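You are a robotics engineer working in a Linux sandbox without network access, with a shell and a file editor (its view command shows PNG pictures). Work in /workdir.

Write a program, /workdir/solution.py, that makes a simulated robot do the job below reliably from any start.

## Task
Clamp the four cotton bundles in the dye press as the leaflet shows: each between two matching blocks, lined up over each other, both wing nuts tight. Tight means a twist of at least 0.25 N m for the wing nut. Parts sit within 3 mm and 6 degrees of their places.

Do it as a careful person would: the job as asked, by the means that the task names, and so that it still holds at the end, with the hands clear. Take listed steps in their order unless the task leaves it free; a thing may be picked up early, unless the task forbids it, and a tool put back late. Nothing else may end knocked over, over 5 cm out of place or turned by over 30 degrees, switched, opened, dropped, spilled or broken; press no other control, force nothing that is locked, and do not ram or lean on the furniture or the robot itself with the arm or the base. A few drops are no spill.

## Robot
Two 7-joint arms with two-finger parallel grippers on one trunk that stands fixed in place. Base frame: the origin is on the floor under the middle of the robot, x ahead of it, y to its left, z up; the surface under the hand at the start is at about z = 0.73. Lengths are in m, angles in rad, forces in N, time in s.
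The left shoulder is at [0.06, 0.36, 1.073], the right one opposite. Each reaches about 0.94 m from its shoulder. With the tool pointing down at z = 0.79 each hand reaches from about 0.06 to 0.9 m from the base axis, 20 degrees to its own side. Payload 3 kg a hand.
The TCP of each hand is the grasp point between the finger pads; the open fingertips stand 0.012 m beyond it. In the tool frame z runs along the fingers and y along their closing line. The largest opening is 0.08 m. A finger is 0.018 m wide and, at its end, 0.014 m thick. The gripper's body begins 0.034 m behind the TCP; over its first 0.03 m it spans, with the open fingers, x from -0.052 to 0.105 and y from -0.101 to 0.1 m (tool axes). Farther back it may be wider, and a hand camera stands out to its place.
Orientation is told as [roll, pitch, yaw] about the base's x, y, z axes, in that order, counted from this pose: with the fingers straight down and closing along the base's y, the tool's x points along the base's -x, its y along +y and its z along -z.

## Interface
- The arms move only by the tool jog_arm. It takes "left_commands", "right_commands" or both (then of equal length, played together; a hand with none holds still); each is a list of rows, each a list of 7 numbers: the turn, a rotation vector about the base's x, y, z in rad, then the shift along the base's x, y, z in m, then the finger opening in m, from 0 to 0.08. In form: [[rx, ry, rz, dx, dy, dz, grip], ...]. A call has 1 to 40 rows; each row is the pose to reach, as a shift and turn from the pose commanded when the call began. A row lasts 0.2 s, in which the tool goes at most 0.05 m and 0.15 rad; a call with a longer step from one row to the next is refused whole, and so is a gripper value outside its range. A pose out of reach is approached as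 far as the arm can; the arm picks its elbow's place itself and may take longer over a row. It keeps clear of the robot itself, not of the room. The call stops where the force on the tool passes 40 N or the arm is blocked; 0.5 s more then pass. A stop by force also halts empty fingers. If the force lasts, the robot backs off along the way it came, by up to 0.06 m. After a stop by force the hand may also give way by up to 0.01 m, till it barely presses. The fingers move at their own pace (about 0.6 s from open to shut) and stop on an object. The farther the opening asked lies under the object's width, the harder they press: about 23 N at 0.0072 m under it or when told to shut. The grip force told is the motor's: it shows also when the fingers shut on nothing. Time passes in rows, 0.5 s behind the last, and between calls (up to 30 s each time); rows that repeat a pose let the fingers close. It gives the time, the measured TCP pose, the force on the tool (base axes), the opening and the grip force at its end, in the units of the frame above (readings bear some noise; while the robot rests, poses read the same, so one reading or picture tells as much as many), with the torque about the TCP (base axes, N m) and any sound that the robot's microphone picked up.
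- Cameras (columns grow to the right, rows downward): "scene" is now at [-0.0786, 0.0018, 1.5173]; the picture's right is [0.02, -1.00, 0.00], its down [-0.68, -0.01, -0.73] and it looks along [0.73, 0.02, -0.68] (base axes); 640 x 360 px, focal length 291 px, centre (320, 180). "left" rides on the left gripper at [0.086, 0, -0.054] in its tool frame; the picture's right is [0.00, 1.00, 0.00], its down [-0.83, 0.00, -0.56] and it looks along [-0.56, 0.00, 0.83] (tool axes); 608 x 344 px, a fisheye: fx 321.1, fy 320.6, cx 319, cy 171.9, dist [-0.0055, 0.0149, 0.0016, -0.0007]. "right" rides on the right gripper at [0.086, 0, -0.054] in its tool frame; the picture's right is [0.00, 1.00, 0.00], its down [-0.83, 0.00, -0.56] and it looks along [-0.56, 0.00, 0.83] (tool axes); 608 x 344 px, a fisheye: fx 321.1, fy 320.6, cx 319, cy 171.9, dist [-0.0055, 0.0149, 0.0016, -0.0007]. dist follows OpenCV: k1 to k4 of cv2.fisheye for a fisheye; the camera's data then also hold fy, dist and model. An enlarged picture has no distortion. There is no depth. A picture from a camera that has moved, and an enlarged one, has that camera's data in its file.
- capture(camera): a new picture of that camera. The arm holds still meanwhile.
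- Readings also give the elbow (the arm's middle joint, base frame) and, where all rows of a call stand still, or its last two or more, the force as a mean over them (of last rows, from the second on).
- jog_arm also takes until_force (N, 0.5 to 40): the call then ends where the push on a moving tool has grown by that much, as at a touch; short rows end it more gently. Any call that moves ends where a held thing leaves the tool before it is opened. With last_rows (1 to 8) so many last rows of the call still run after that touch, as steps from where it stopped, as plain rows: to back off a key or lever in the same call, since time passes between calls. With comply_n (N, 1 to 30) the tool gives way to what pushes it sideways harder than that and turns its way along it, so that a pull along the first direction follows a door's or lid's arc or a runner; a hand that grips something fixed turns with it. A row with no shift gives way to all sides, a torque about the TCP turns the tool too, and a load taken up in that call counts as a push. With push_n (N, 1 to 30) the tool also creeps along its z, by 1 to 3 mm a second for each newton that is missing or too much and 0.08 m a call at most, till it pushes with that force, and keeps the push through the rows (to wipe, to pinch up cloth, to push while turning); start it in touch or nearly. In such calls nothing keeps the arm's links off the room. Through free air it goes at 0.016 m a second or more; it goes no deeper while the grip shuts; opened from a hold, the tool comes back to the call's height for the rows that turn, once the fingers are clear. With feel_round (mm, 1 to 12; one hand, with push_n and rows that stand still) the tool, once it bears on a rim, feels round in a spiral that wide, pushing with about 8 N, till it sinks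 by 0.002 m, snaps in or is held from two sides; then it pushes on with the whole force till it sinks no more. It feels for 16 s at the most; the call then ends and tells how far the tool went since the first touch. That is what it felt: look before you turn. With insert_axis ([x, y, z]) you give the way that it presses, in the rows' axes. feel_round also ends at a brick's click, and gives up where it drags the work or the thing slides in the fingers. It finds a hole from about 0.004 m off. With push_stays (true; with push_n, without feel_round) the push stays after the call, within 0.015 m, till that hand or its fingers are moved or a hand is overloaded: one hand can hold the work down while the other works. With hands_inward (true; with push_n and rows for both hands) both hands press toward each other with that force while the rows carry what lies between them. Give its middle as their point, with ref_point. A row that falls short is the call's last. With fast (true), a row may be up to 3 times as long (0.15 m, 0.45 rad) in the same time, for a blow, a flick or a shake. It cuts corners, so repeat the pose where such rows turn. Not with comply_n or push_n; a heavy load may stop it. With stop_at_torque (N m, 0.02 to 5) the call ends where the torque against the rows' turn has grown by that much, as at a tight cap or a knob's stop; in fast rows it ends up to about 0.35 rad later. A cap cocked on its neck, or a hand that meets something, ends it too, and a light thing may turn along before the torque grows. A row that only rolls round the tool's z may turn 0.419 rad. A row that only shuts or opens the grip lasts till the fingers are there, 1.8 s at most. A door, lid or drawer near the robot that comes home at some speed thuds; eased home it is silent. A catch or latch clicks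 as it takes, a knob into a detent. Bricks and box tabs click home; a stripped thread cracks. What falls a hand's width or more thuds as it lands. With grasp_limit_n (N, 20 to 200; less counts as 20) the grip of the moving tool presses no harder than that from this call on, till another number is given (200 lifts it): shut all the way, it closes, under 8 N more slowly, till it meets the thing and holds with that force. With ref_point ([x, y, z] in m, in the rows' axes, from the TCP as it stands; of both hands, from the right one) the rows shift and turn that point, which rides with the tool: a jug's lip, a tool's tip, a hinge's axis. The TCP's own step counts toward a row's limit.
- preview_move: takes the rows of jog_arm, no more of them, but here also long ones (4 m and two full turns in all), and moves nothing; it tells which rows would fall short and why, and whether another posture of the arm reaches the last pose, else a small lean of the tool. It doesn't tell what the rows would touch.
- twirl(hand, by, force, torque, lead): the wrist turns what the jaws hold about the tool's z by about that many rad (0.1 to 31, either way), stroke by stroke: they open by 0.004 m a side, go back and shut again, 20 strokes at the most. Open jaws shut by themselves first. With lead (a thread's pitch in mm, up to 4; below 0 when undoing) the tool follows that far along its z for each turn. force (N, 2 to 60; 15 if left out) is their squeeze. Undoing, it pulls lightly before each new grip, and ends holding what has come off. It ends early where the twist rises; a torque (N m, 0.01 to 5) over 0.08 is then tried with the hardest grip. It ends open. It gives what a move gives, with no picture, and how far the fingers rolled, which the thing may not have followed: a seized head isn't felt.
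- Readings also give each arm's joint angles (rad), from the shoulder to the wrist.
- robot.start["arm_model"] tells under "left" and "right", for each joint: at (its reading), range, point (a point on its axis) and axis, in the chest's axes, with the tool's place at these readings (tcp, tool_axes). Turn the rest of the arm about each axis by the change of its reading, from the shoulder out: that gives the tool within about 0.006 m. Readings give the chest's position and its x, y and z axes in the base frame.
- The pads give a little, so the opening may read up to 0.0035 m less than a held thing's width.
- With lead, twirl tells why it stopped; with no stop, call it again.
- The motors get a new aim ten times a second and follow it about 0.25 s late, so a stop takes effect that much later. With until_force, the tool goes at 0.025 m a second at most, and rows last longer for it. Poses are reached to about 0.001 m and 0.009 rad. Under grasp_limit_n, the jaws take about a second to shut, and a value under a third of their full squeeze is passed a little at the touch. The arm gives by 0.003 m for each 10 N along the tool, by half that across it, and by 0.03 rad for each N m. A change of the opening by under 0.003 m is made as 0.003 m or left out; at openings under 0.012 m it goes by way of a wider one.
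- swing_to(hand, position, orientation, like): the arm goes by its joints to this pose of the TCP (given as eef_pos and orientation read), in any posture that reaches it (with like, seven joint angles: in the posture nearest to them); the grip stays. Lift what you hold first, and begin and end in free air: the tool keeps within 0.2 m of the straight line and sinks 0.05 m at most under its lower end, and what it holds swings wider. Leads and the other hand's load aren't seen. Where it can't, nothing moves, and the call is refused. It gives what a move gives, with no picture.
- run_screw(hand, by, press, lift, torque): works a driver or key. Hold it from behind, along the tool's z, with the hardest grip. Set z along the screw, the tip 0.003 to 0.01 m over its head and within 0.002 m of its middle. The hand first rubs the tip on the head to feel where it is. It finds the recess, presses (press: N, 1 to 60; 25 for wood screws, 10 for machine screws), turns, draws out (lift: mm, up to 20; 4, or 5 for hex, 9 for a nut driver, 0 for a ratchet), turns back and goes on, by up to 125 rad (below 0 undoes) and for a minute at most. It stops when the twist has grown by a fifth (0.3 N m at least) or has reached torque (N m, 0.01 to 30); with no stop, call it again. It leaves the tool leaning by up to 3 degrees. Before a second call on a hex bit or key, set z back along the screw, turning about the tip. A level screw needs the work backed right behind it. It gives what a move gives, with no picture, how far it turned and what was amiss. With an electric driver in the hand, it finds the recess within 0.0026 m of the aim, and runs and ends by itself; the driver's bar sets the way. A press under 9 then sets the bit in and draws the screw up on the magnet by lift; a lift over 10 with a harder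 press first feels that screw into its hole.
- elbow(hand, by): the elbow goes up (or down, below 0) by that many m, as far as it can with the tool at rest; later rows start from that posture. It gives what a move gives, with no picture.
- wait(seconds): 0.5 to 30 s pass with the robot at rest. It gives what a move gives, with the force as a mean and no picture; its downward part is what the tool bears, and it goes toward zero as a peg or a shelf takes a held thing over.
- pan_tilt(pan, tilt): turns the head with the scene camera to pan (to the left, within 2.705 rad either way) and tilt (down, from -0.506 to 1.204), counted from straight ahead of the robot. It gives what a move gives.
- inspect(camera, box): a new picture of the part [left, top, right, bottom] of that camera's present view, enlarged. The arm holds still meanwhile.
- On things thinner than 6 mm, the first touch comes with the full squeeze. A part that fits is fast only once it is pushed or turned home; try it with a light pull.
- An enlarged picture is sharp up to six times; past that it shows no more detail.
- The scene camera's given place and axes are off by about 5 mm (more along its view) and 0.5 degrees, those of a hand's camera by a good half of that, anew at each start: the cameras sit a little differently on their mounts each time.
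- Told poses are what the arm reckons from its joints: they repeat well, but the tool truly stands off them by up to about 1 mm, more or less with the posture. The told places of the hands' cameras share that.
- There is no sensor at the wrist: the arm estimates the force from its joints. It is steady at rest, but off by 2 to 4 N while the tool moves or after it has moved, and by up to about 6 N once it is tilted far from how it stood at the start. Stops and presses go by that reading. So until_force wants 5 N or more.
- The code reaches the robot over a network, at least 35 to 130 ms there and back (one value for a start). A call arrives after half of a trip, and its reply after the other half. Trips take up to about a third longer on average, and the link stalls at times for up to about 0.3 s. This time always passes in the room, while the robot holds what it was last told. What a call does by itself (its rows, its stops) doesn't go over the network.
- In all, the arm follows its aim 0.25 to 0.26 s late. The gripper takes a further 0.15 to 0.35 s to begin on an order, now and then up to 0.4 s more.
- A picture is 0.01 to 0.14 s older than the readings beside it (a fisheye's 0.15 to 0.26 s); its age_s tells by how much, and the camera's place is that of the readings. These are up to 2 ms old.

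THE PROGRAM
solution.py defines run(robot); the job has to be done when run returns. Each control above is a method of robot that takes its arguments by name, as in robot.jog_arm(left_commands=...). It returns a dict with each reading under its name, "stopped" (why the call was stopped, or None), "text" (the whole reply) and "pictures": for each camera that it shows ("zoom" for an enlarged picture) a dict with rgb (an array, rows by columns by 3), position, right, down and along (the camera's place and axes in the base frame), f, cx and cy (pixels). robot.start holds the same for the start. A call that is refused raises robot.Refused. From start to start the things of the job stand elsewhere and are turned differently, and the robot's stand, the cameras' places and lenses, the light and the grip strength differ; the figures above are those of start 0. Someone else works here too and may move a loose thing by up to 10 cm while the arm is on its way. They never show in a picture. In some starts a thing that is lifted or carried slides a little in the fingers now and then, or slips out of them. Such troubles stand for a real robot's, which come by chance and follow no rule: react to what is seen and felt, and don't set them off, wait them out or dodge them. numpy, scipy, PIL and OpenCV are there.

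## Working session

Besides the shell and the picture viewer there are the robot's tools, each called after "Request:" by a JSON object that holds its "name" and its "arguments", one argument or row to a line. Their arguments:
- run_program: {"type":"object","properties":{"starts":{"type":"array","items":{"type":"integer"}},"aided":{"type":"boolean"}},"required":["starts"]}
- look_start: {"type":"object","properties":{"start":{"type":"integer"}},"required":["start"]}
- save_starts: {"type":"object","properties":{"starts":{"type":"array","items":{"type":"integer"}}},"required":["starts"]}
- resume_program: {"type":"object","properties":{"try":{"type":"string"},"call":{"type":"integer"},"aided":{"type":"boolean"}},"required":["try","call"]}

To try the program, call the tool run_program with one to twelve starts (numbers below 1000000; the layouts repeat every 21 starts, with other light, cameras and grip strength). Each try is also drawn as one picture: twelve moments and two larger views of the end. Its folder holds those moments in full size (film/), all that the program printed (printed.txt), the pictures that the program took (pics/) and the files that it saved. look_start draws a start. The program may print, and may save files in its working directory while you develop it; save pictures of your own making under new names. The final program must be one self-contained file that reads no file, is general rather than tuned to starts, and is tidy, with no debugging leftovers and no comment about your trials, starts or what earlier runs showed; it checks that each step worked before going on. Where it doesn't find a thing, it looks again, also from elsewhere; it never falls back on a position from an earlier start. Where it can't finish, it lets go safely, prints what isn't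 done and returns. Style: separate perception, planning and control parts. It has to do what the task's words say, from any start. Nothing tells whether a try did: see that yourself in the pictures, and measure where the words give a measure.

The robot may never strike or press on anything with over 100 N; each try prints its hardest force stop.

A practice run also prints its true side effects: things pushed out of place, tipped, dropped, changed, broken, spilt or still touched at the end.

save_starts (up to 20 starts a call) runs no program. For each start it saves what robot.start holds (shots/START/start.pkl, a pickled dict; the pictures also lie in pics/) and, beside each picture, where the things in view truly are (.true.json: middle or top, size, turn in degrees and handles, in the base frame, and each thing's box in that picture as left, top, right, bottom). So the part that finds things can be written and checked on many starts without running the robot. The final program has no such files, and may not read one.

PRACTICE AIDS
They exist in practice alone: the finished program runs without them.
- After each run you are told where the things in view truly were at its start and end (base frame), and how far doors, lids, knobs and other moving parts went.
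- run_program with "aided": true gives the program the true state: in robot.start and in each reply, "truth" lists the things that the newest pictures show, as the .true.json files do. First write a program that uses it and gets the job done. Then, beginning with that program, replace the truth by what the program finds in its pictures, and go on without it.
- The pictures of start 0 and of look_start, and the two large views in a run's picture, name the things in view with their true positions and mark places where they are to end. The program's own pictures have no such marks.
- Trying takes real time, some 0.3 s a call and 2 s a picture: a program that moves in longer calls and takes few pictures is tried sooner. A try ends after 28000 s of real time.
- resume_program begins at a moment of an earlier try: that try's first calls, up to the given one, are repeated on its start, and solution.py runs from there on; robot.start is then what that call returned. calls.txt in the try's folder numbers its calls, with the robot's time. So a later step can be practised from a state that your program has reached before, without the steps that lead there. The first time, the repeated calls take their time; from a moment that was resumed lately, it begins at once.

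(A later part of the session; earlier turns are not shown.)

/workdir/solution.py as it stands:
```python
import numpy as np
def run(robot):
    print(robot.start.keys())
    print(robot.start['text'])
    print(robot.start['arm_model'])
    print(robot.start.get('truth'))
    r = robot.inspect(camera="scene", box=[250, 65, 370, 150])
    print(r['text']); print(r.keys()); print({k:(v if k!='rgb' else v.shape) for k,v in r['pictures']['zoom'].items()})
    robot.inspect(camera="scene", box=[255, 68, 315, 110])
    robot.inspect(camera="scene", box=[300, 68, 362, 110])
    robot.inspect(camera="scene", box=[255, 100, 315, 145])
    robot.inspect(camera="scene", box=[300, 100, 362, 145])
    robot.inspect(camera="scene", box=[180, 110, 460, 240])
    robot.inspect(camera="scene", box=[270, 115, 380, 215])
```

View /workdir/runs/002_start0/pics/001_zoom.png

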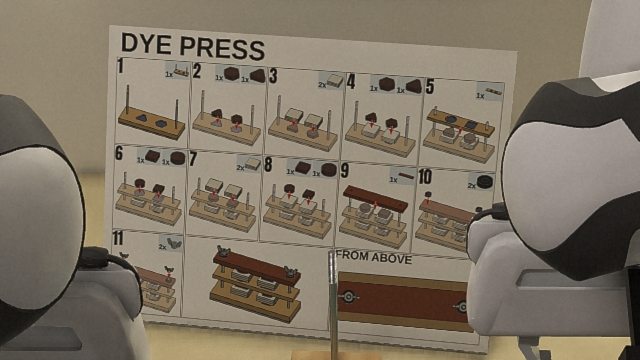

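View /workdir/runs/002_start0/pics/002_zoom.png

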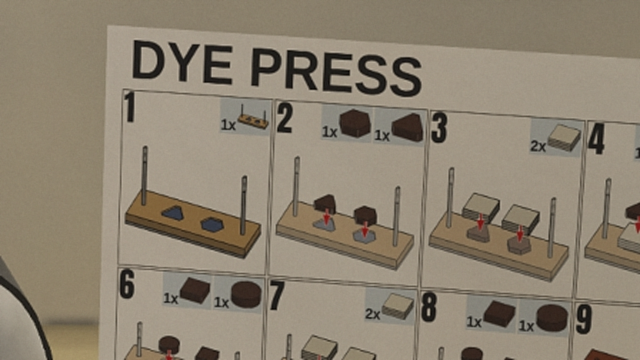

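View /workdir/runs/002_start0/pics/006_zoom.png

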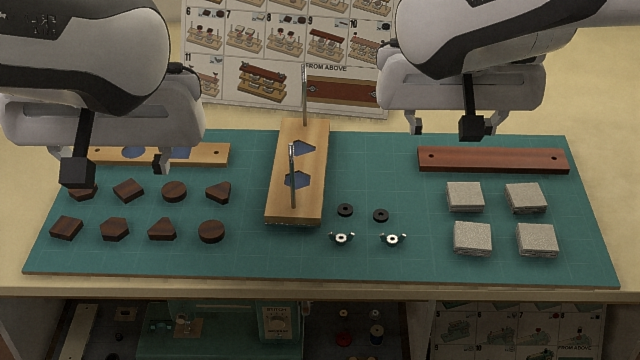

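View /workdir/runs/002_start0/pics/007_zoom.png

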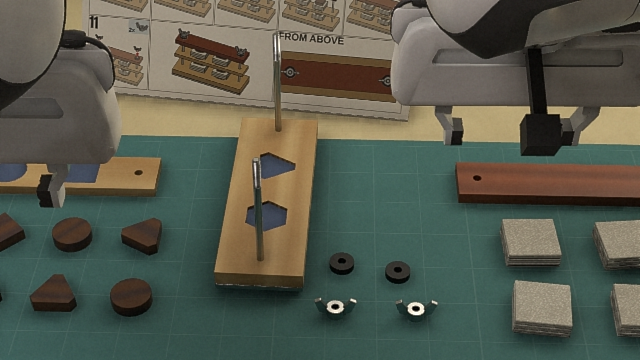

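View /workdir/runs/002_start0/film.png

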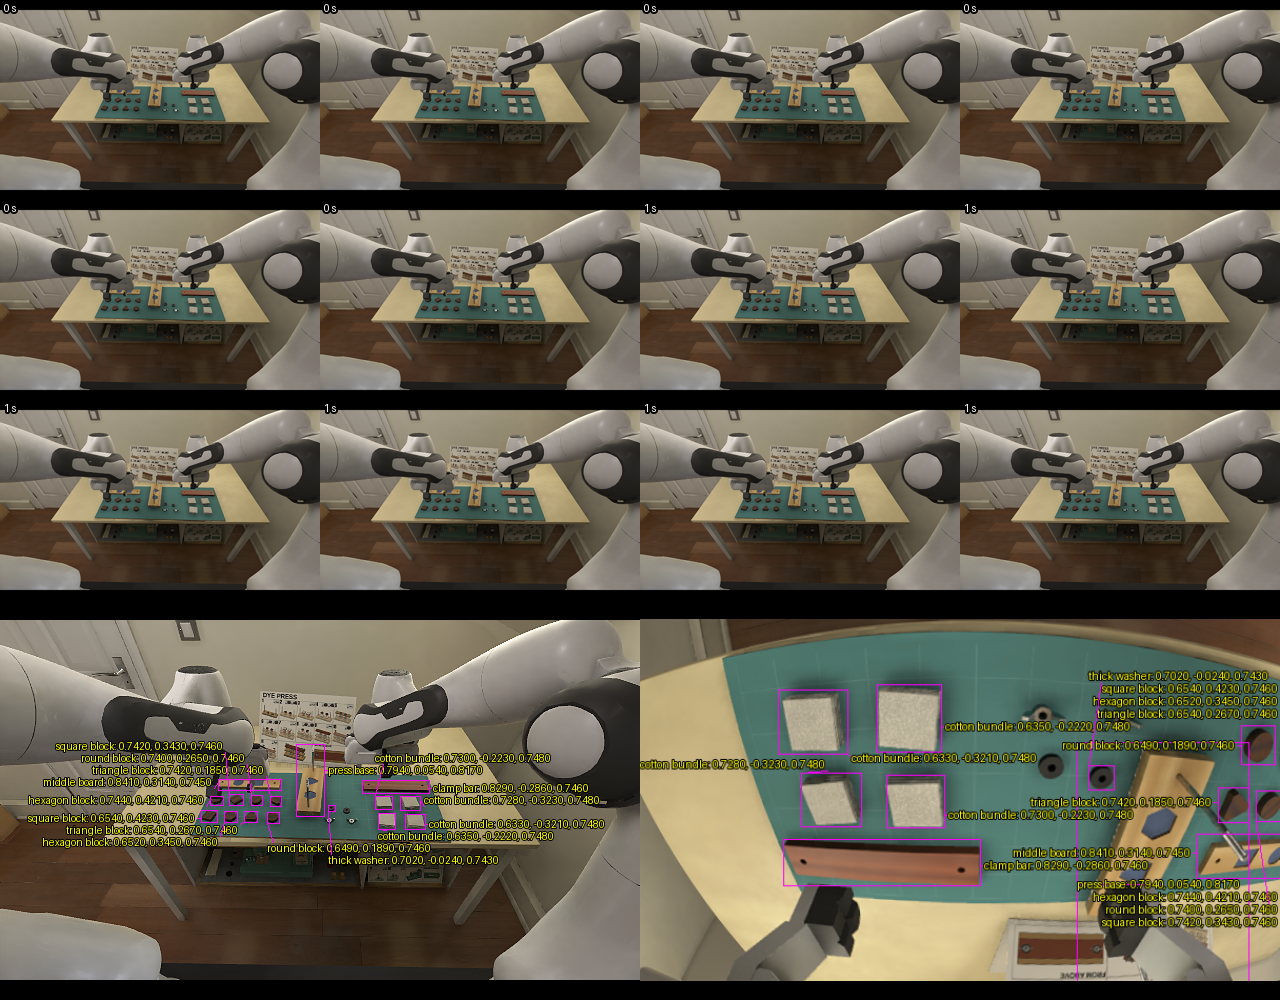

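```bash
cd /workdir && mkdir -p dev && cat > dev/sheet.py <<'EOF'
import sys, cv2, numpy as np
def sheet(ims, cols, out, scale=1.0):
    ims=[cv2.imread(i) if isinstance(i,str) else i for i in ims]
    h=max(i.shape[0] for i in ims); w=max(i.shape[1] for i in ims)
    rows=(len(ims)+cols-1)//cols
    S=np.zeros((rows*h,cols*w,3),np.uint8)
    for k,i in enumerate(ims):
        S[(k//cols)*h:(k//cols)*h+i.shape[0],(k%cols)*w:(k%cols)*w+i.shape[1]]=i
    if scale!=1: S=cv2.resize(S,None,fx=scale,fy=scale,interpolation=cv2.INTER_AREA if scale<1 else cv2.INTER_CUBIC)
    cv2.imwrite(out,S)
if __name__=='__main__':
    sheet(sys.argv[3:], int(sys.argv[2]), sys.argv[1])
EOF
python3 - <<'EOF'
import pickle, sys, json, numpy as np
sys.path.insert(0,'dev')
from sheet import sheet
ims=[]
for s in range(10):
    d=pickle.load(open(f'shots/{s}/start.pkl','rb'))
    ims.append(d['pictures']['scene']['rgb'][:,:,::-1])
    print(s, d['left_eef_pos'], d['left_orientation'], d['right_eef_pos'], d['right_orientation'], d['chest position'], d['head pan, tilt'], d['pictures']['scene']['position'], d['pictures']['scene']['f'])
    t=json.load(open(f'shots/{s}/pics/000_scene.true.json'))
    for th in t['things']:
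        print('    ',th['name'],th['centre'],th['size'],th['yaw'],th['foot_top_z'], [ (k,v) for k,v in th.items() if k not in ('name','centre','size','yaw','tilt','foot_top_z','box')])
sheet(ims,2,'pics/scenes.png')
EOF
```

```text
0 [0.4667, 0.2323, 1.0461] [0.0, 0.002, 0.002] [0.6099, -0.1559, 0.9911] [0.0, 0.0, 0.0] [0.0001, 0.0, 1.0728] [0.021, 0.752] [-0.0786  0.0018  1.5173] 291.2
     press base [0.794, 0.054, 0.817] [0.26, 0.09, 0.157] 177.0 [0.739, 0.896] []
     middle board [0.841, 0.314, 0.745] [0.26, 0.056, 0.012] -91.0 [0.739, 0.751] []
     clamp bar [0.829, -0.286, 0.746] [0.26, 0.056, 0.014] -91.0 [0.739, 0.753] []
     triangle block [0.654, 0.267, 0.746] [0.046, 0.04, 0.014] -91.0 [0.739, 0.753] []
     triangle block [0.742, 0.185, 0.746] [0.046, 0.04, 0.014] -121.0 [0.739, 0.753] []
     cotton bundle [0.635, -0.222, 0.748] [0.056, 0.056, 0.019] -97.0 [0.739, 0.758] []
     hexagon block [0.744, 0.421, 0.746] [0.048, 0.042, 0.014] -66.0 [0.739, 0.753] []
     hexagon block [0.652, 0.345, 0.746] [0.048, 0.042, 0.014] -96.0 [0.739, 0.753] []
     cotton bundle [0.633, -0.321, 0.748] [0.056, 0.056, 0.019] -93.0 [0.739, 0.758] []
     round block [0.74, 0.265, 0.746] [0.042, 0.042, 0.014] -41.0 [0.739, 0.753] []
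     round block [0.649, 0.189, 0.746] [0.042, 0.042, 0.014] -71.0 [0.739, 0.753] []
     cotton bundle [0.73, -0.223, 0.748] [0.056, 0.056, 0.019] -89.0 [0.739, 0.758] []
     square block [0.654, 0.423, 0.746] [0.038, 0.038, 0.014] -16.0 [0.739, 0.753] []
     square block [0.742, 0.343, 0.746] [0.038, 0.038, 0.014] -46.0 [0.739, 0.753] []
     cotton bundle [0.728, -0.323, 0.748] [0.056, 0.056, 0.019] -85.0 [0.739, 0.758] []
     thick washer [0.702, -0.024, 0.743] [0.026, 0.026, 0.008] 9.0 [0.739, 0.747] []
1 [0.4435, 0.3147, 1.0776] [0.0, 0.0, 0.004] [0.5725, -0.1829, 1.0086] [0.0, 0.0, 0.002] [-0.0001, -0.0002, 1.0728] [0.157, 0.792] [-0.0815  0.0131  1.5139] 225.2
     press base [0.72, 0.054, 0.817] [0.26, 0.09, 0.157] -90.0 [0.739, 0.896] []
     middle board [0.778, 0.355, 0.745] [0.26, 0.056, 0.012] -90.0 [0.739, 0.751] []
     clamp bar [0.782, -0.245, 0.746] [0.26, 0.056, 0.014] -90.0 [0.739, 0.753] []
     triangle block [0.592, 0.302, 0.746] [0.046, 0.04, 0.014] -90.0 [0.739, 0.753] []
     triangle block [0.682, 0.223, 0.746] [0.046, 0.04, 0.014] -120.0 [0.739, 0.753] []
     cotton bundle [0.587, -0.187, 0.748] [0.056, 0.056, 0.019] -96.0 [0.739, 0.758] []
     hexagon block [0.677, 0.459, 0.746] [0.048, 0.042, 0.014] -65.0 [0.739, 0.753] []
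     hexagon block [0.588, 0.38, 0.746] [0.048, 0.042, 0.014] -95.0 [0.739, 0.753] []
     cotton bundle [0.588, -0.287, 0.748] [0.056, 0.056, 0.019] -92.0 [0.739, 0.758] []
     round block [0.678, 0.303, 0.746] [0.042, 0.042, 0.014] -40.0 [0.739, 0.753] []
     round block [0.589, 0.224, 0.746] [0.042, 0.042, 0.014] -70.0 [0.739, 0.753] []
     cotton bundle [0.682, -0.186, 0.748] [0.056, 0.056, 0.019] -88.0 [0.739, 0.758] []
     square block [0.587, 0.458, 0.746] [0.038, 0.038, 0.014] -15.0 [0.739, 0.753] []
     square block [0.678, 0.381, 0.746] [0.038, 0.038, 0.014] -45.0 [0.739, 0.753] []
     cotton bundle [0.683, -0.286, 0.748] [0.056, 0.056, 0.019] -84.0 [0.739, 0.758] []
     thick washer [0.637, -0.045, 0.743] [0.026, 0.026, 0.008] 179.0 [0.739, 0.747] []
2 [0.5631, 0.2231, 1.0187] [0.0, 0.002, 0.002] [0.6267, -0.2551, 0.9867] [0.003, -0.002, 0.0] [0.0001, 0.0, 1.0729] [0.086, 0.738] [-0.0783  0.0074  1.5186] 219.4
     press base [0.864, 0.025, 0.817] [0.26, 0.09, 0.157] -90.0 [0.739, 0.896] []
     middle board [0.923, 0.325, 0.745] [0.26, 0.056, 0.012] -90.0 [0.739, 0.751] []
     clamp bar [0.924, -0.275, 0.746] [0.26, 0.056, 0.014] -90.0 [0.739, 0.753] []
     triangle block [0.737, 0.273, 0.746] [0.046, 0.04, 0.014] -90.0 [0.739, 0.753] []
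     triangle block [0.827, 0.194, 0.746] [0.046, 0.04, 0.014] -120.0 [0.739, 0.753] []
     cotton bundle [0.729, -0.216, 0.748] [0.056, 0.056, 0.019] -96.0 [0.739, 0.758] []
     hexagon block [0.823, 0.43, 0.746] [0.048, 0.042, 0.014] -65.0 [0.739, 0.753] []
     hexagon block [0.733, 0.351, 0.746] [0.048, 0.042, 0.014] -95.0 [0.739, 0.753] []
     cotton bundle [0.73, -0.316, 0.748] [0.056, 0.056, 0.019] -92.0 [0.739, 0.758] []
     round block [0.823, 0.274, 0.746] [0.042, 0.042, 0.014] -40.0 [0.739, 0.753] []
     round block [0.733, 0.195, 0.746] [0.042, 0.042, 0.014] -70.0 [0.739, 0.753] []
     cotton bundle [0.824, -0.215, 0.748] [0.056, 0.056, 0.019] -88.0 [0.739, 0.758] []
     square block [0.733, 0.429, 0.746] [0.038, 0.038, 0.014] -15.0 [0.739, 0.753] []
     square block [0.823, 0.352, 0.746] [0.038, 0.038, 0.014] -45.0 [0.739, 0.753] []
     cotton bundle [0.825, -0.315, 0.748] [0.056, 0.056, 0.019] -84.0 [0.739, 0.758] []
     thick washer [0.677, 0.165, 0.743] [0.026, 0.026, 0.008] 100.0 [0.739, 0.747] []
3 [0.6541, 0.215, 1.0363] [0.0, 0.0, 0.0] [0.463, -0.2274, 1.0097] [0.0, 0.0, 0.0] [0.0001, -0.0001, 1.0732] [0.051, 0.763] [-0.0768  0.0043  1.5142] 224.1
     press base [0.777, -0.035, 0.817] [0.26, 0.09, 0.157] -90.0 [0.739, 0.896] []
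     middle board [0.837, 0.265, 0.745] [0.26, 0.056, 0.012] -90.0 [0.739, 0.751] []
     clamp bar [0.836, -0.335, 0.746] [0.26, 0.056, 0.014] -90.0 [0.739, 0.753] []
     triangle block [0.651, 0.214, 0.746] [0.046, 0.04, 0.014] -90.0 [0.739, 0.753] []
     triangle block [0.74, 0.134, 0.746] [0.046, 0.04, 0.014] -120.0 [0.739, 0.753] []
     cotton bundle [0.641, -0.275, 0.748] [0.056, 0.056, 0.019] -96.0 [0.739, 0.758] []
     hexagon block [0.737, 0.37, 0.746] [0.048, 0.042, 0.014] -65.0 [0.739, 0.753] []
     hexagon block [0.647, 0.292, 0.746] [0.048, 0.042, 0.014] -95.0 [0.739, 0.753] []
     cotton bundle [0.641, -0.375, 0.748] [0.056, 0.056, 0.019] -92.0 [0.739, 0.758] []
     round block [0.737, 0.214, 0.746] [0.042, 0.042, 0.014] -40.0 [0.739, 0.753] []
     round block [0.647, 0.136, 0.746] [0.042, 0.042, 0.014] -70.0 [0.739, 0.753] []
     cotton bundle [0.736, -0.275, 0.748] [0.056, 0.056, 0.019] -88.0 [0.739, 0.758] []
     square block [0.647, 0.37, 0.746] [0.038, 0.038, 0.014] -15.0 [0.739, 0.753] []
     square block [0.737, 0.292, 0.746] [0.038, 0.038, 0.014] -45.0 [0.739, 0.753] []
     cotton bundle [0.736, -0.375, 0.748] [0.056, 0.056, 0.019] -84.0 [0.739, 0.758] []
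     thick washer [0.687, -0.13, 0.743] [0.026, 0.026, 0.008] 24.0 [0.739, 0.747] []
4 [0.4781, 0.19, 1.0049] [0.0, 0.0, 0.0] [0.4908, -0.2486, 1.0236] [0.0, 0.002, 0.0] [-0.0001, 0.0001, 1.0728] [0.038, 0.742] [-0.0782  0.0033  1.5183] 243.5
     press base [0.83, -0.04, 0.817] [0.26, 0.09, 0.157] -90.0 [0.739, 0.896] []
     middle board [0.888, 0.26, 0.745] [0.26, 0.056, 0.012] -90.0 [0.739, 0.751] []
     clamp bar [0.891, -0.34, 0.746] [0.26, 0.056, 0.014] -90.0 [0.739, 0.753] []
     triangle block [0.702, 0.209, 0.746] [0.046, 0.04, 0.014] -90.0 [0.739, 0.753] []
     triangle block [0.792, 0.129, 0.746] [0.046, 0.04, 0.014] -120.0 [0.739, 0.753] []
     cotton bundle [0.696, -0.281, 0.748] [0.056, 0.056, 0.019] -96.0 [0.739, 0.758] []
     hexagon block [0.788, 0.365, 0.746] [0.048, 0.042, 0.014] -65.0 [0.739, 0.753] []
     hexagon block [0.698, 0.287, 0.746] [0.048, 0.042, 0.014] -95.0 [0.739, 0.753] []
     cotton bundle [0.696, -0.381, 0.748] [0.056, 0.056, 0.019] -92.0 [0.739, 0.758] []
     round block [0.788, 0.209, 0.746] [0.042, 0.042, 0.014] -40.0 [0.739, 0.753] []
     round block [0.699, 0.131, 0.746] [0.042, 0.042, 0.014] -70.0 [0.739, 0.753] []
     cotton bundle [0.791, -0.28, 0.748] [0.056, 0.056, 0.019] -88.0 [0.739, 0.758] []
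     square block [0.698, 0.365, 0.746] [0.038, 0.038, 0.014] -15.0 [0.739, 0.753] []
     square block [0.788, 0.287, 0.746] [0.038, 0.038, 0.014] -45.0 [0.739, 0.753] []
     cotton bundle [0.791, -0.38, 0.748] [0.056, 0.056, 0.019] -84.0 [0.739, 0.758] []
     thick washer [0.698, 0.011, 0.743] [0.026, 0.026, 0.008] 71.0 [0.739, 0.747] []
5 [0.5435, 0.2492, 1.025] [0.0, 0.0, -0.002] [0.5925, -0.2366, 1.0441] [0.0, -0.002, 0.002] [0.0001, 0.0001, 1.0731] [-0.005, 0.805] [-8.1100e-02 -6.0000e-04  1.5129e+00] 299.5
     press base [0.673, -0.042, 0.817] [0.26, 0.09, 0.157] -90.0 [0.739, 0.896] []
     middle board [0.732, 0.258, 0.745] [0.26, 0.056, 0.012] -90.0 [0.739, 0.751] []
     clamp bar [0.734, -0.342, 0.746] [0.26, 0.056, 0.014] -90.0 [0.739, 0.753] []
     triangle block [0.546, 0.207, 0.746] [0.046, 0.04, 0.014] -90.0 [0.739, 0.753] []
     triangle block [0.636, 0.127, 0.746] [0.046, 0.04, 0.014] -120.0 [0.739, 0.753] []
     cotton bundle [0.539, -0.282, 0.748] [0.056, 0.056, 0.019] -96.0 [0.739, 0.758] []
     hexagon block [0.632, 0.363, 0.746] [0.048, 0.042, 0.014] -65.0 [0.739, 0.753] []
     hexagon block [0.542, 0.285, 0.746] [0.048, 0.042, 0.014] -95.0 [0.739, 0.753] []
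     cotton bundle [0.539, -0.382, 0.748] [0.056, 0.056, 0.019] -92.0 [0.739, 0.758] []
     round block [0.632, 0.207, 0.746] [0.042, 0.042, 0.014] -40.0 [0.739, 0.753] []
     round block [0.542, 0.129, 0.746] [0.042, 0.042, 0.014] -70.0 [0.739, 0.753] []
     cotton bundle [0.634, -0.282, 0.748] [0.056, 0.056, 0.019] -88.0 [0.739, 0.758] []
     square block [0.542, 0.363, 0.746] [0.038, 0.038, 0.014] -15.0 [0.739, 0.753] []
     square block [0.632, 0.285, 0.746] [0.038, 0.038, 0.014] -45.0 [0.739, 0.753] []
     cotton bundle [0.634, -0.382, 0.748] [0.056, 0.056, 0.019] -84.0 [0.739, 0.758] []
     thick washer [0.534, -0.031, 0.743] [0.026, 0.026, 0.008] 19.0 [0.739, 0.747] []
6 [0.5574, 0.329, 1.01] [0.0, 0.0, 0.0] [0.5057, -0.2166, 1.0266] [0.0, 0.0, 0.0] [0.0, -0.0001, 1.073] [-0.045, 0.695] [-0.0763 -0.0041  1.5222] 217.1
     press base [0.872, -0.006, 0.817] [0.26, 0.09, 0.157] -90.0 [0.739, 0.896] []
     middle board [0.934, 0.294, 0.745] [0.26, 0.056, 0.012] -90.0 [0.739, 0.751] []
     clamp bar [0.929, -0.306, 0.746] [0.26, 0.056, 0.014] -90.0 [0.739, 0.753] []
     triangle block [0.747, 0.244, 0.746] [0.046, 0.04, 0.014] -90.0 [0.739, 0.753] []
     triangle block [0.836, 0.163, 0.746] [0.046, 0.04, 0.014] -120.0 [0.739, 0.753] []
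     cotton bundle [0.735, -0.245, 0.748] [0.056, 0.056, 0.019] -96.0 [0.739, 0.758] []
     hexagon block [0.835, 0.399, 0.746] [0.048, 0.042, 0.014] -65.0 [0.739, 0.753] []
     hexagon block [0.744, 0.322, 0.746] [0.048, 0.042, 0.014] -95.0 [0.739, 0.753] []
     cotton bundle [0.734, -0.345, 0.748] [0.056, 0.056, 0.019] -92.0 [0.739, 0.758] []
     round block [0.833, 0.243, 0.746] [0.042, 0.042, 0.014] -40.0 [0.739, 0.753] []
     round block [0.743, 0.166, 0.746] [0.042, 0.042, 0.014] -70.0 [0.739, 0.753] []
     cotton bundle [0.83, -0.246, 0.748] [0.056, 0.056, 0.019] -88.0 [0.739, 0.758] []
     square block [0.745, 0.4, 0.746] [0.038, 0.038, 0.014] -15.0 [0.739, 0.753] []
     square block [0.834, 0.321, 0.746] [0.038, 0.038, 0.014] -45.0 [0.739, 0.753] []
     cotton bundle [0.829, -0.346, 0.748] [0.056, 0.056, 0.019] -84.0 [0.739, 0.758] []
     thick washer [0.781, -0.061, 0.743] [0.026, 0.026, 0.008] -144.0 [0.739, 0.747] []
7 [0.5106, 0.2893, 1.0941] [0.0, 0.0, 0.002] [0.5484, -0.1832, 0.9919] [0.0, 0.0, 0.002] [-0.0001, -0.0, 1.0732] [0.026, 0.74] [-0.0781  0.0021  1.5185] 282.6
     press base [0.778, -0.004, 0.817] [0.26, 0.09, 0.157] -89.0 [0.739, 0.896] []
     middle board [0.831, 0.298, 0.745] [0.26, 0.056, 0.012] -89.0 [0.739, 0.751] []
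     clamp bar [0.845, -0.302, 0.746] [0.26, 0.056, 0.014] -89.0 [0.739, 0.753] []
     triangle block [0.646, 0.243, 0.746] [0.046, 0.04, 0.014] -89.0 [0.739, 0.753] []
     triangle block [0.737, 0.165, 0.746] [0.046, 0.04, 0.014] -119.0 [0.739, 0.753] []
     cotton bundle [0.648, -0.247, 0.748] [0.056, 0.056, 0.019] -95.0 [0.739, 0.758] []
     hexagon block [0.728, 0.4, 0.746] [0.048, 0.042, 0.014] -64.0 [0.739, 0.753] []
     hexagon block [0.64, 0.32, 0.746] [0.048, 0.042, 0.014] -94.0 [0.739, 0.753] []
     cotton bundle [0.651, -0.347, 0.748] [0.056, 0.056, 0.019] -91.0 [0.739, 0.758] []
     round block [0.732, 0.245, 0.746] [0.042, 0.042, 0.014] -39.0 [0.739, 0.753] []
     round block [0.644, 0.164, 0.746] [0.042, 0.042, 0.014] -69.0 [0.739, 0.753] []
     cotton bundle [0.743, -0.244, 0.748] [0.056, 0.056, 0.019] -87.0 [0.739, 0.758] []
     square block [0.638, 0.398, 0.746] [0.038, 0.038, 0.014] -14.0 [0.739, 0.753] []
     square block [0.73, 0.322, 0.746] [0.038, 0.038, 0.014] -44.0 [0.739, 0.753] []
     cotton bundle [0.746, -0.344, 0.748] [0.056, 0.056, 0.019] -83.0 [0.739, 0.758] []
     thick washer [0.625, 0.063, 0.743] [0.026, 0.026, 0.008] 145.0 [0.739, 0.747] []
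8 [0.4939, 0.1986, 1.0092] [0.0, 0.0, 0.0] [0.5894, -0.3024, 1.0531] [0.0, 0.0, 0.0] [0.0, -0.0001, 1.073] [-0.002, 0.768] [-7.940e-02 -2.000e-04  1.516e+00] 272.4
     press base [0.717, -0.037, 0.817] [0.26, 0.09, 0.157] -89.0 [0.739, 0.896] []
     middle board [0.774, 0.264, 0.745] [0.26, 0.056, 0.012] -89.0 [0.739, 0.751] []
     clamp bar [0.78, -0.336, 0.746] [0.26, 0.056, 0.014] -89.0 [0.739, 0.753] []
     triangle block [0.588, 0.211, 0.746] [0.046, 0.04, 0.014] -89.0 [0.739, 0.753] []
     triangle block [0.679, 0.132, 0.746] [0.046, 0.04, 0.014] -119.0 [0.739, 0.753] []
     cotton bundle [0.585, -0.278, 0.748] [0.056, 0.056, 0.019] -95.0 [0.739, 0.758] []
     hexagon block [0.673, 0.368, 0.746] [0.048, 0.042, 0.014] -64.0 [0.739, 0.753] []
     hexagon block [0.584, 0.289, 0.746] [0.048, 0.042, 0.014] -94.0 [0.739, 0.753] []
     cotton bundle [0.586, -0.378, 0.748] [0.056, 0.056, 0.019] -91.0 [0.739, 0.758] []
     round block [0.675, 0.212, 0.746] [0.042, 0.042, 0.014] -39.0 [0.739, 0.753] []
     round block [0.585, 0.133, 0.746] [0.042, 0.042, 0.014] -69.0 [0.739, 0.753] []
     cotton bundle [0.68, -0.277, 0.748] [0.056, 0.056, 0.019] -87.0 [0.739, 0.758] []
     square block [0.583, 0.367, 0.746] [0.038, 0.038, 0.014] -14.0 [0.739, 0.753] []
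     square block [0.674, 0.29, 0.746] [0.038, 0.038, 0.014] -44.0 [0.739, 0.753] []
     cotton bundle [0.681, -0.377, 0.748] [0.056, 0.056, 0.019] -83.0 [0.739, 0.758] []
     thick washer [0.538, -0.18, 0.743] [0.026, 0.026, 0.008] -136.0 [0.739, 0.747] []
9 [0.5351, 0.3076, 1.0375] [0.0, 0.0, 0.002] [0.5982, -0.134, 1.0413] [0.0, 0.0, 0.0] [-0.0001, 0.0002, 1.0729] [0.054, 0.77] [-0.0795  0.0046  1.5159] 283.9
     press base [0.79, 0.024, 0.817] [0.26, 0.09, 0.157] 174.0 [0.739, 0.896] []
     middle board [0.827, 0.294, 0.745] [0.26, 0.056, 0.012] -89.0 [0.739, 0.751] []
     clamp bar [0.838, -0.306, 0.746] [0.26, 0.056, 0.014] -89.0 [0.739, 0.753] []
     triangle block [0.642, 0.24, 0.746] [0.046, 0.04, 0.014] -89.0 [0.739, 0.753] []
     triangle block [0.733, 0.162, 0.746] [0.046, 0.04, 0.014] -119.0 [0.739, 0.753] []
     cotton bundle [0.642, -0.249, 0.748] [0.056, 0.056, 0.019] -95.0 [0.739, 0.758] []
     hexagon block [0.725, 0.397, 0.746] [0.048, 0.042, 0.014] -64.0 [0.739, 0.753] []
     hexagon block [0.637, 0.318, 0.746] [0.048, 0.042, 0.014] -94.0 [0.739, 0.753] []
     cotton bundle [0.644, -0.349, 0.748] [0.056, 0.056, 0.019] -91.0 [0.739, 0.758] []
     round block [0.728, 0.241, 0.746] [0.042, 0.042, 0.014] -39.0 [0.739, 0.753] []
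     round block [0.64, 0.162, 0.746] [0.042, 0.042, 0.014] -69.0 [0.739, 0.753] []
     cotton bundle [0.737, -0.248, 0.748] [0.056, 0.056, 0.019] -87.0 [0.739, 0.758] []
     square block [0.635, 0.396, 0.746] [0.038, 0.038, 0.014] -14.0 [0.739, 0.753] []
     square block [0.727, 0.319, 0.746] [0.038, 0.038, 0.014] -44.0 [0.739, 0.753] []
     cotton bundle [0.739, -0.347, 0.748] [0.056, 0.056, 0.019] -83.0 [0.739, 0.758] []
     thick washer [0.69, -0.084, 0.743] [0.026, 0.026, 0.008] -38.0 [0.739, 0.747] []
```

View /workdir/pics/scenes.png

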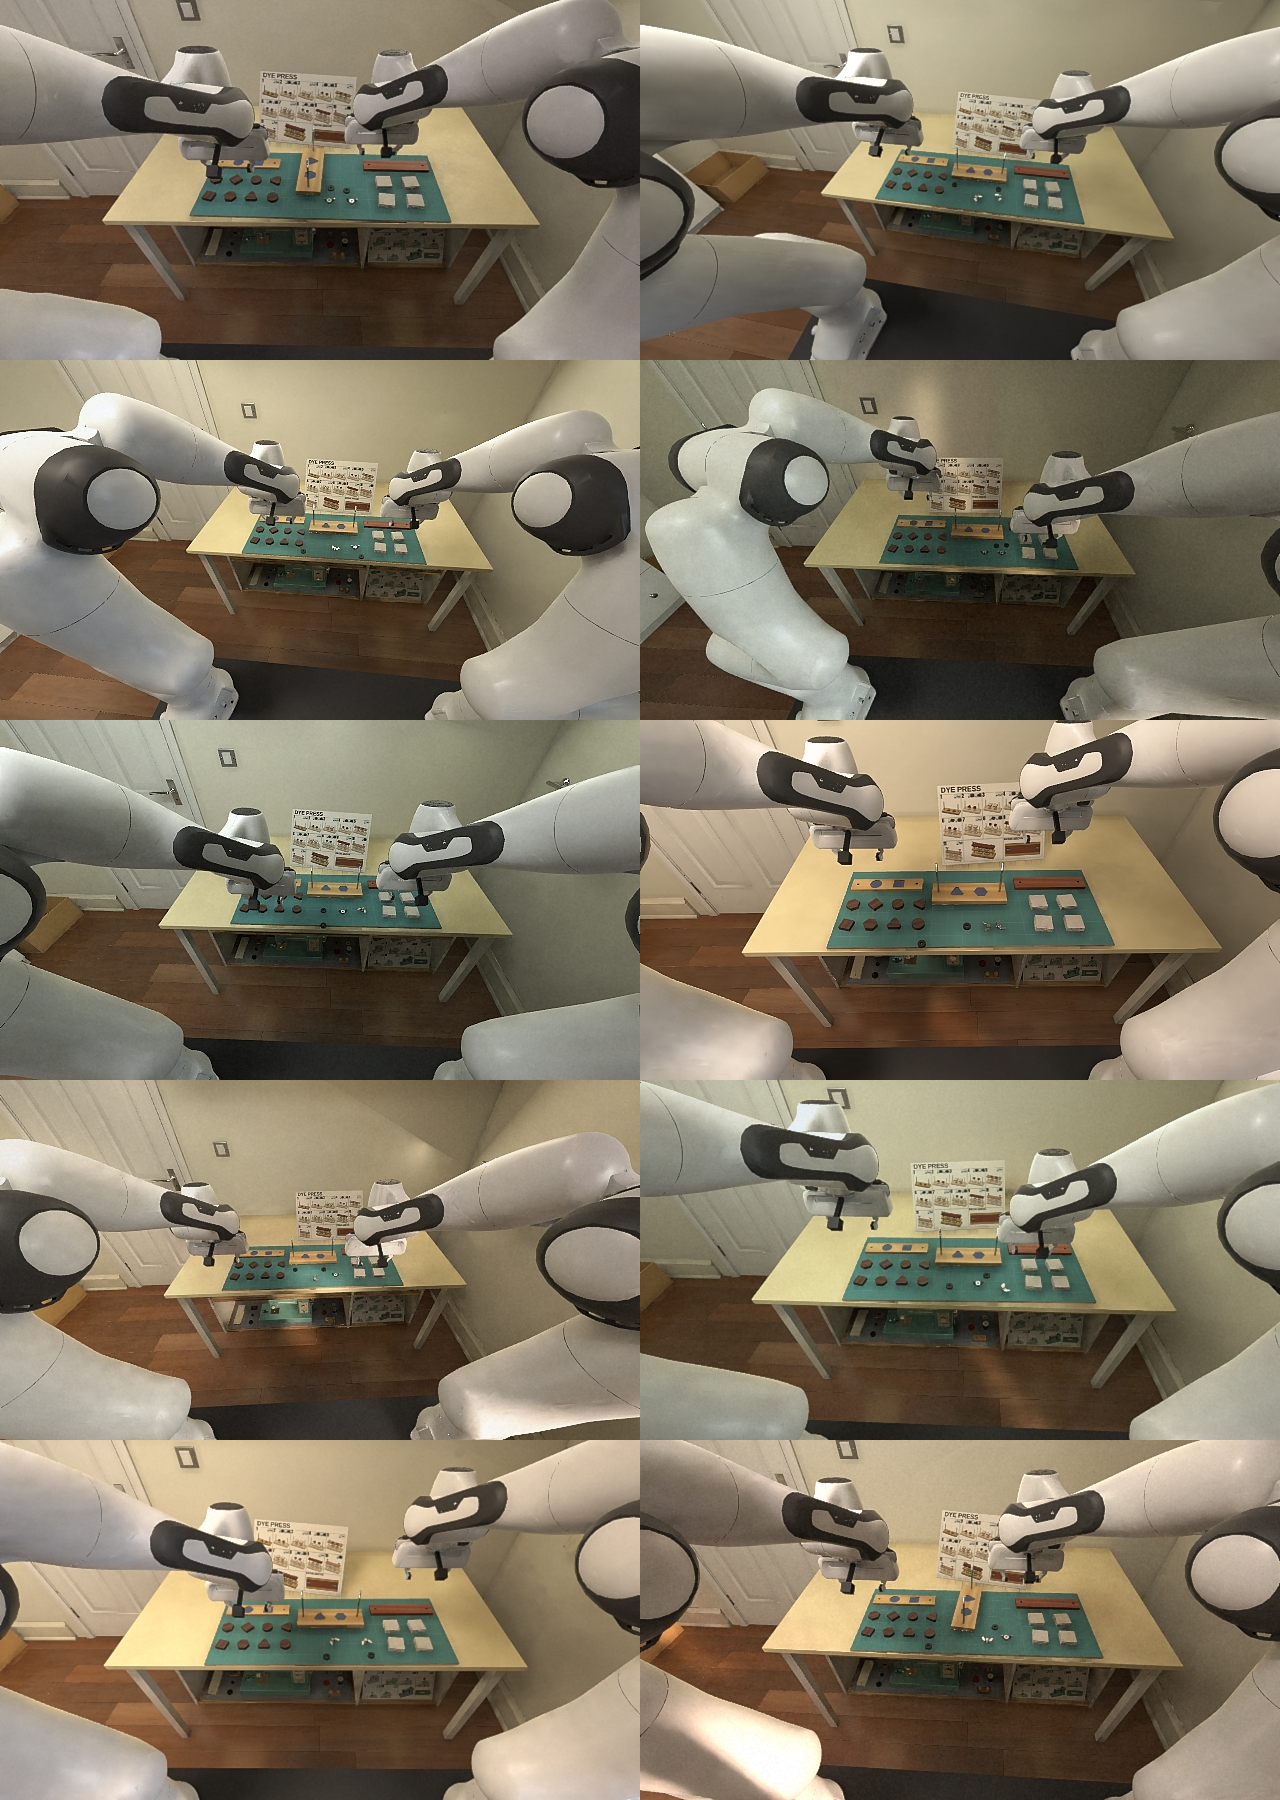

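```bash
cd /workdir && cat > dev/base0.py <<'EOF'
import numpy as np, time
from scipy.spatial.transform import Rotation as Rot
R0=np.diag([-1.,1,-1])
def ori(yaw=0,pitch=0,roll=0): return Rot.from_euler('xyz',[roll,pitch,yaw]).as_matrix()@R0
class Bot:
    def __init__(s,robot):
        s.r=robot; s.s=dict(robot.start); s.grip={h:min(0.08,s.s[h+'_grip_width']) for h in('left','right')}
    def upd(s,r):
        s.s.update(r); return r
    def pos(s,h): return np.array(s.s[h+'_eef_pos'])
    def R(s,h): return Rot.from_euler('xyz',s.s[h+'_orientation']).as_matrix()@R0
    def move(s,h,p=None,R=None,grip=None,v=0.04,w=0.14,hold=0,**kw):
        p0=s.pos(h); d=np.zeros(3) if p is None else np.array(p)-p0
        rv=np.zeros(3) if R is None else Rot.from_matrix(R@s.R(h).T).as_rotvec()
        if grip is not None: s.grip[h]=grip
        n=int(min(40-hold,max(1,np.ceil(max(np.linalg.norm(d)/v,np.linalg.norm(rv)/w)))))
        rows=[[*(rv*k/n),*(d*k/n),s.grip[h]] for k in range(1,n+1)]
        rows+=rows[-1:]*hold
        rows=[[float(x) for x in r] for r in rows]
        return s.upd(s.r.jog_arm(**{h+'_commands':rows},**kw))
    def rel(s,h,d,**kw): return s.move(h,s.pos(h)+np.array(d),**kw)
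    def show(s,h,tag=''):
        g=s.s
        print(tag,'t',g['time_s'],'p',g[h+'_eef_pos'],'o',g[h+'_orientation'],'F',g[h+'_contact_force'],'T',g[h+'_ft_torque'],'w',g[h+'_grip_width'],g[h+'_gripper_force'],'q',g[h+'_joint angles'],'stop',g['stopped'])
EOF
cat dev/base0.py > solution.py; cat >> solution.py <<'EOF'
def run(robot):
    b=Bot(robot)
    t=time.time()
    r=b.move('left',[0.45,0.40,1.0]); print(r['text']); print(r.keys(), r['pictures'].keys(), time.time()-t)
    t=time.time()
    r=b.move('right',[0.60,-0.12,0.90]); b.show('right');print(time.time()-t)
    t=time.time()
    r=robot.capture(camera='right'); print(r['text'], r.keys(), time.time()-t); print([ (x['name'],x['centre'],x['size'],x['yaw'],x['foot_top_z']) for x in r['truth']])
    t=time.time()
    r=robot.inspect(camera='right',box=[0,0,608,344]); print(r['text'],{k:(v if k!='rgb' else v.shape) for k,v in r['pictures']['zoom'].items()}, time.time()-t)
    r=robot.inspect(camera='right',box=[200,0,400,120]); print(r['text'],{k:(v if k!='rgb' else v.shape) for k,v in r['pictures']['zoom'].items()}); print(r['truth'])
    r=b.move('right',[0.55,-0.13,0.80]); b.show('right')
    r=robot.capture(camera='right'); print(r['truth'])
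    r=robot.inspect(camera='right',box=[150,60,450,230])
    r=robot.inspect(camera='right',box=[100,230,260,344])
    r=robot.inspect(camera='scene',box=[280,110,440,230])
    r=b.move('right',[0.55,-0.13,0.95]);
    r=b.move('right',[0.64,-0.04,0.95]); b.show('right')
    r=robot.capture(camera='right')
    r=robot.inspect(camera='right',box=[100,30,540,290])
    r=robot.preview_move(right_commands=[[0,0,0,0.02*k,0,0,0.08] for k in range(1,15)]); print(r['text'], r.keys())
    r=robot.preview_move(right_commands=[[0,0,-0.1*k,0,0,0,0.08] for k in range(1,25)]); print(r['text'])
    for yaw in (-1.2,-1.5,-1.7,-1.9):
        r=b.move('right',[0.64,-0.04,0.95],ori(yaw)); b.show('right'); print(r['text'][-200:])
    r=b.move('right',[0.64,-0.04,0.95],ori(-1.57)); b.show('right')
    r=robot.inspect(camera='scene',box=[260,60,420,190])
    r=b.move('right',[0.64,-0.04,0.95],ori(0)); b.show('right')
    r=b.move('right',[0.64,-0.04,0.95],ori(1.57)); b.show('right')
    r=robot.inspect(camera='scene',box=[260,60,420,190])
EOF
```

```text
(no output)
```

Request:
{"name": "run_program", "arguments": {
  "starts": [5],
  "aided": true
}}

```text
start 5: the program ran to its end; ended at 21 s after 25 calls; force stops 0; side effects: none; picture: runs/003_start5/film.png
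truly, at the start (base frame, m): press base middle [0.673, -0.042, 0.817], turned -90.0 degrees; middle board middle [0.732, 0.258, 0.745], turned -90.0 degrees; clamp bar middle [0.734, -0.342, 0.746], turned -90.0 degrees; triangle block middle [0.546, 0.207, 0.746], turned -90.0 degrees; triangle block middle [0.636, 0.127, 0.746], turned -120.0 degrees; cotton bundle middle [0.539, -0.282, 0.748], turned -96.0 degrees; hexagon block middle [0.632, 0.363, 0.746], turned -65.0 degrees; hexagon block middle [0.542, 0.285, 0.746], turned -95.0 degrees; cotton bundle middle [0.539, -0.382, 0.748], turned -92.0 degrees; round block middle [0.632, 0.207, 0.746], turned -40.0 degrees; round block middle [0.542, 0.129, 0.746], turned -70.0 degrees; cotton bundle middle [0.634, -0.282, 0.748], turned -88.0 degrees; square block middle [0.542, 0.363, 0.746], turned -15.0 degrees; square block middle [0.632, 0.285, 0.746], turned -45.0 degrees; cotton bundle middle [0.634, -0.382, 0.748], turned -84.0 degrees; thick washer middle [0.534, -0.031, 0.743], turned 19.0 degrees
truly, at the end (base frame, m): press base middle [0.673, -0.042, 0.817], turned -90.0 degrees; middle board middle [0.732, 0.258, 0.745], turned -90.0 degrees; clamp bar middle [0.734, -0.342, 0.746], turned -90.0 degrees; triangle block middle [0.546, 0.207, 0.746], turned -90.0 degrees; triangle block middle [0.636, 0.127, 0.746], turned -120.0 degrees; cotton bundle middle [0.539, -0.282, 0.748], turned -96.0 degrees; hexagon block middle [0.632, 0.363, 0.746], turned -65.0 degrees; hexagon block middle [0.542, 0.285, 0.746], turned -95.0 degrees; cotton bundle middle [0.539, -0.382, 0.748], turned -92.0 degrees; round block middle [0.632, 0.207, 0.746], turned -40.0 degrees; round block middle [0.542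, 0.129, 0.746], turned -70.0 degrees; cotton bundle middle [0.634, -0.282, 0.748], turned -88.0 degrees; square block middle [0.542, 0.363, 0.746], turned -15.0 degrees; square block middle [0.632, 0.285, 0.746], turned -45.0 degrees; cotton bundle middle [0.634, -0.382, 0.748], turned -84.0 degrees; thick washer middle [0.534, -0.031, 0.743], turned 19.0 degrees
 1.73, -0.098, 0.944, 0.564] stop None
right hand would fall short: row 8, 9, 10, 11, 12, 13, 14 (row 8: the arm is stretched; short by 0.004 m and 0.0 rad; no clear posture reaches the last pose from here) dict_keys(['stopped', 'text', 'right hand would fall short', 'truth', 'pictures'])
right hand would fall short: row 23, 24 (row 23: joint 7 at its end (1 is at the shoulder); short by 0.0 m and 0.087 rad; another posture of the arm reaches the last pose)
 t 10.0 p [0.6405, -0.0401, 0.9496] o [-0.002, -0.003, -1.203] F [-0.7, 0.1, -0.1] T [0.03, -0.01, -0.05] w 0.08 0.0 q [0.525, 0.469, -0.023, 1.733, 0.009, 0.941, 1.702] stop None
 joints allow a turn about the tool's z of: [0.524, -5.76]
chest position: [-0.0, 0.0001, 1.0731]
chest axes: [[1.0, 0.0, 0.0001], [0.0, 1.0, 0.0], [-0.0001, 0.0, 1.0]]
head pan, tilt: [-0.005, 0.805]
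 t 11.2 p [0.6395, -0.0394, 0.9506] o [0.005, 0.002, -1.501] F [-0.3, 1.2, -1.0] T [-0.11, 0.02, -0.03] w 0.08 0.1 q [0.565, 0.464, -0.068, 1.744, 0.038, 0.93, 1.983] stop None
ints allow a turn about the tool's z of: [0.175, -6.109]
chest position: [0.0002, 0.0001, 1.0731]
chest axes: [[1.0, 0.0, -0.0001], [0.0, 1.0, 0.0], [0.0001, 0.0, 1.0]]
head pan, tilt: [-0.005, 0.805]
 t 12.1 p [0.6403, -0.0411, 0.9494] o [-0.002, -0.004, -1.698] F [-0.1, 0.1, -0.3] T [-0.03, 0.12, -0.02] w 0.08 0.1 q [0.826, 0.499, -0.368, 1.73, 0.211, 0.956, 2.073] stop None
turn about the tool's z of: [0.0, -6.283]
chest position: [0.0002, -0.0001, 1.0731]
chest axes: [[1.0, -0.0001, -0.0001], [0.0001, 1.0, 0.0002], [0.0001, -0.0002, 1.0]]
head pan, tilt: [-0.005, 0.805]
 t 13.2 p [0.6395, -0.0393, 0.9501] o [0.0, 0.004, -1.899] F [0.4, 0.6, 0.2] T [-0.09, 0.05, 0.01] w 0.08 0.2 q [1.218, 0.649, -0.85, 1.714, 0.56, 1.035, 2.07] stop None
 turn about the tool's z of: [0.175, -6.109]
chest position: [-0.0, 0.0003, 1.0731]
chest axes: [[1.0, 0.0001, 0.0001], [-0.0001, 1.0, -0.0002], [-0.0001, 0.0002, 1.0]]
head pan, tilt: [-0.005, 0.805]
 t 14.5 p [0.6404, -0.0402, 0.9506] o [0.002, 0.002, -1.571] F [-0.7, 0.6, -0.7] T [-0.06, -0.02, -0.14] w 0.08 0.1 q [1.169, 0.62, -0.789, 1.716, 0.506, 1.019, 1.772] stop None
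 t 17.5 p [0.6396, -0.0396, 0.9494] o [-0.002, -0.004, 0.001] F [-0.7, -0.1, 0.5] T [0.06, -0.08, 0.05] w 0.08 0.1 q [0.951, 0.525, -0.513, 1.733, 0.3, 0.96, 0.321] stop None
 t 20.4 p [0.6405, -0.041, 0.9504] o [0.0, -0.002, 1.574] F [-0.1, 0.5, -0.8] T [-0.04, 0.16, -0.03] w 0.08 0.1 q [0.717, 0.48, -0.246, 1.735, 0.141, 0.944, -1.157] stop None
```

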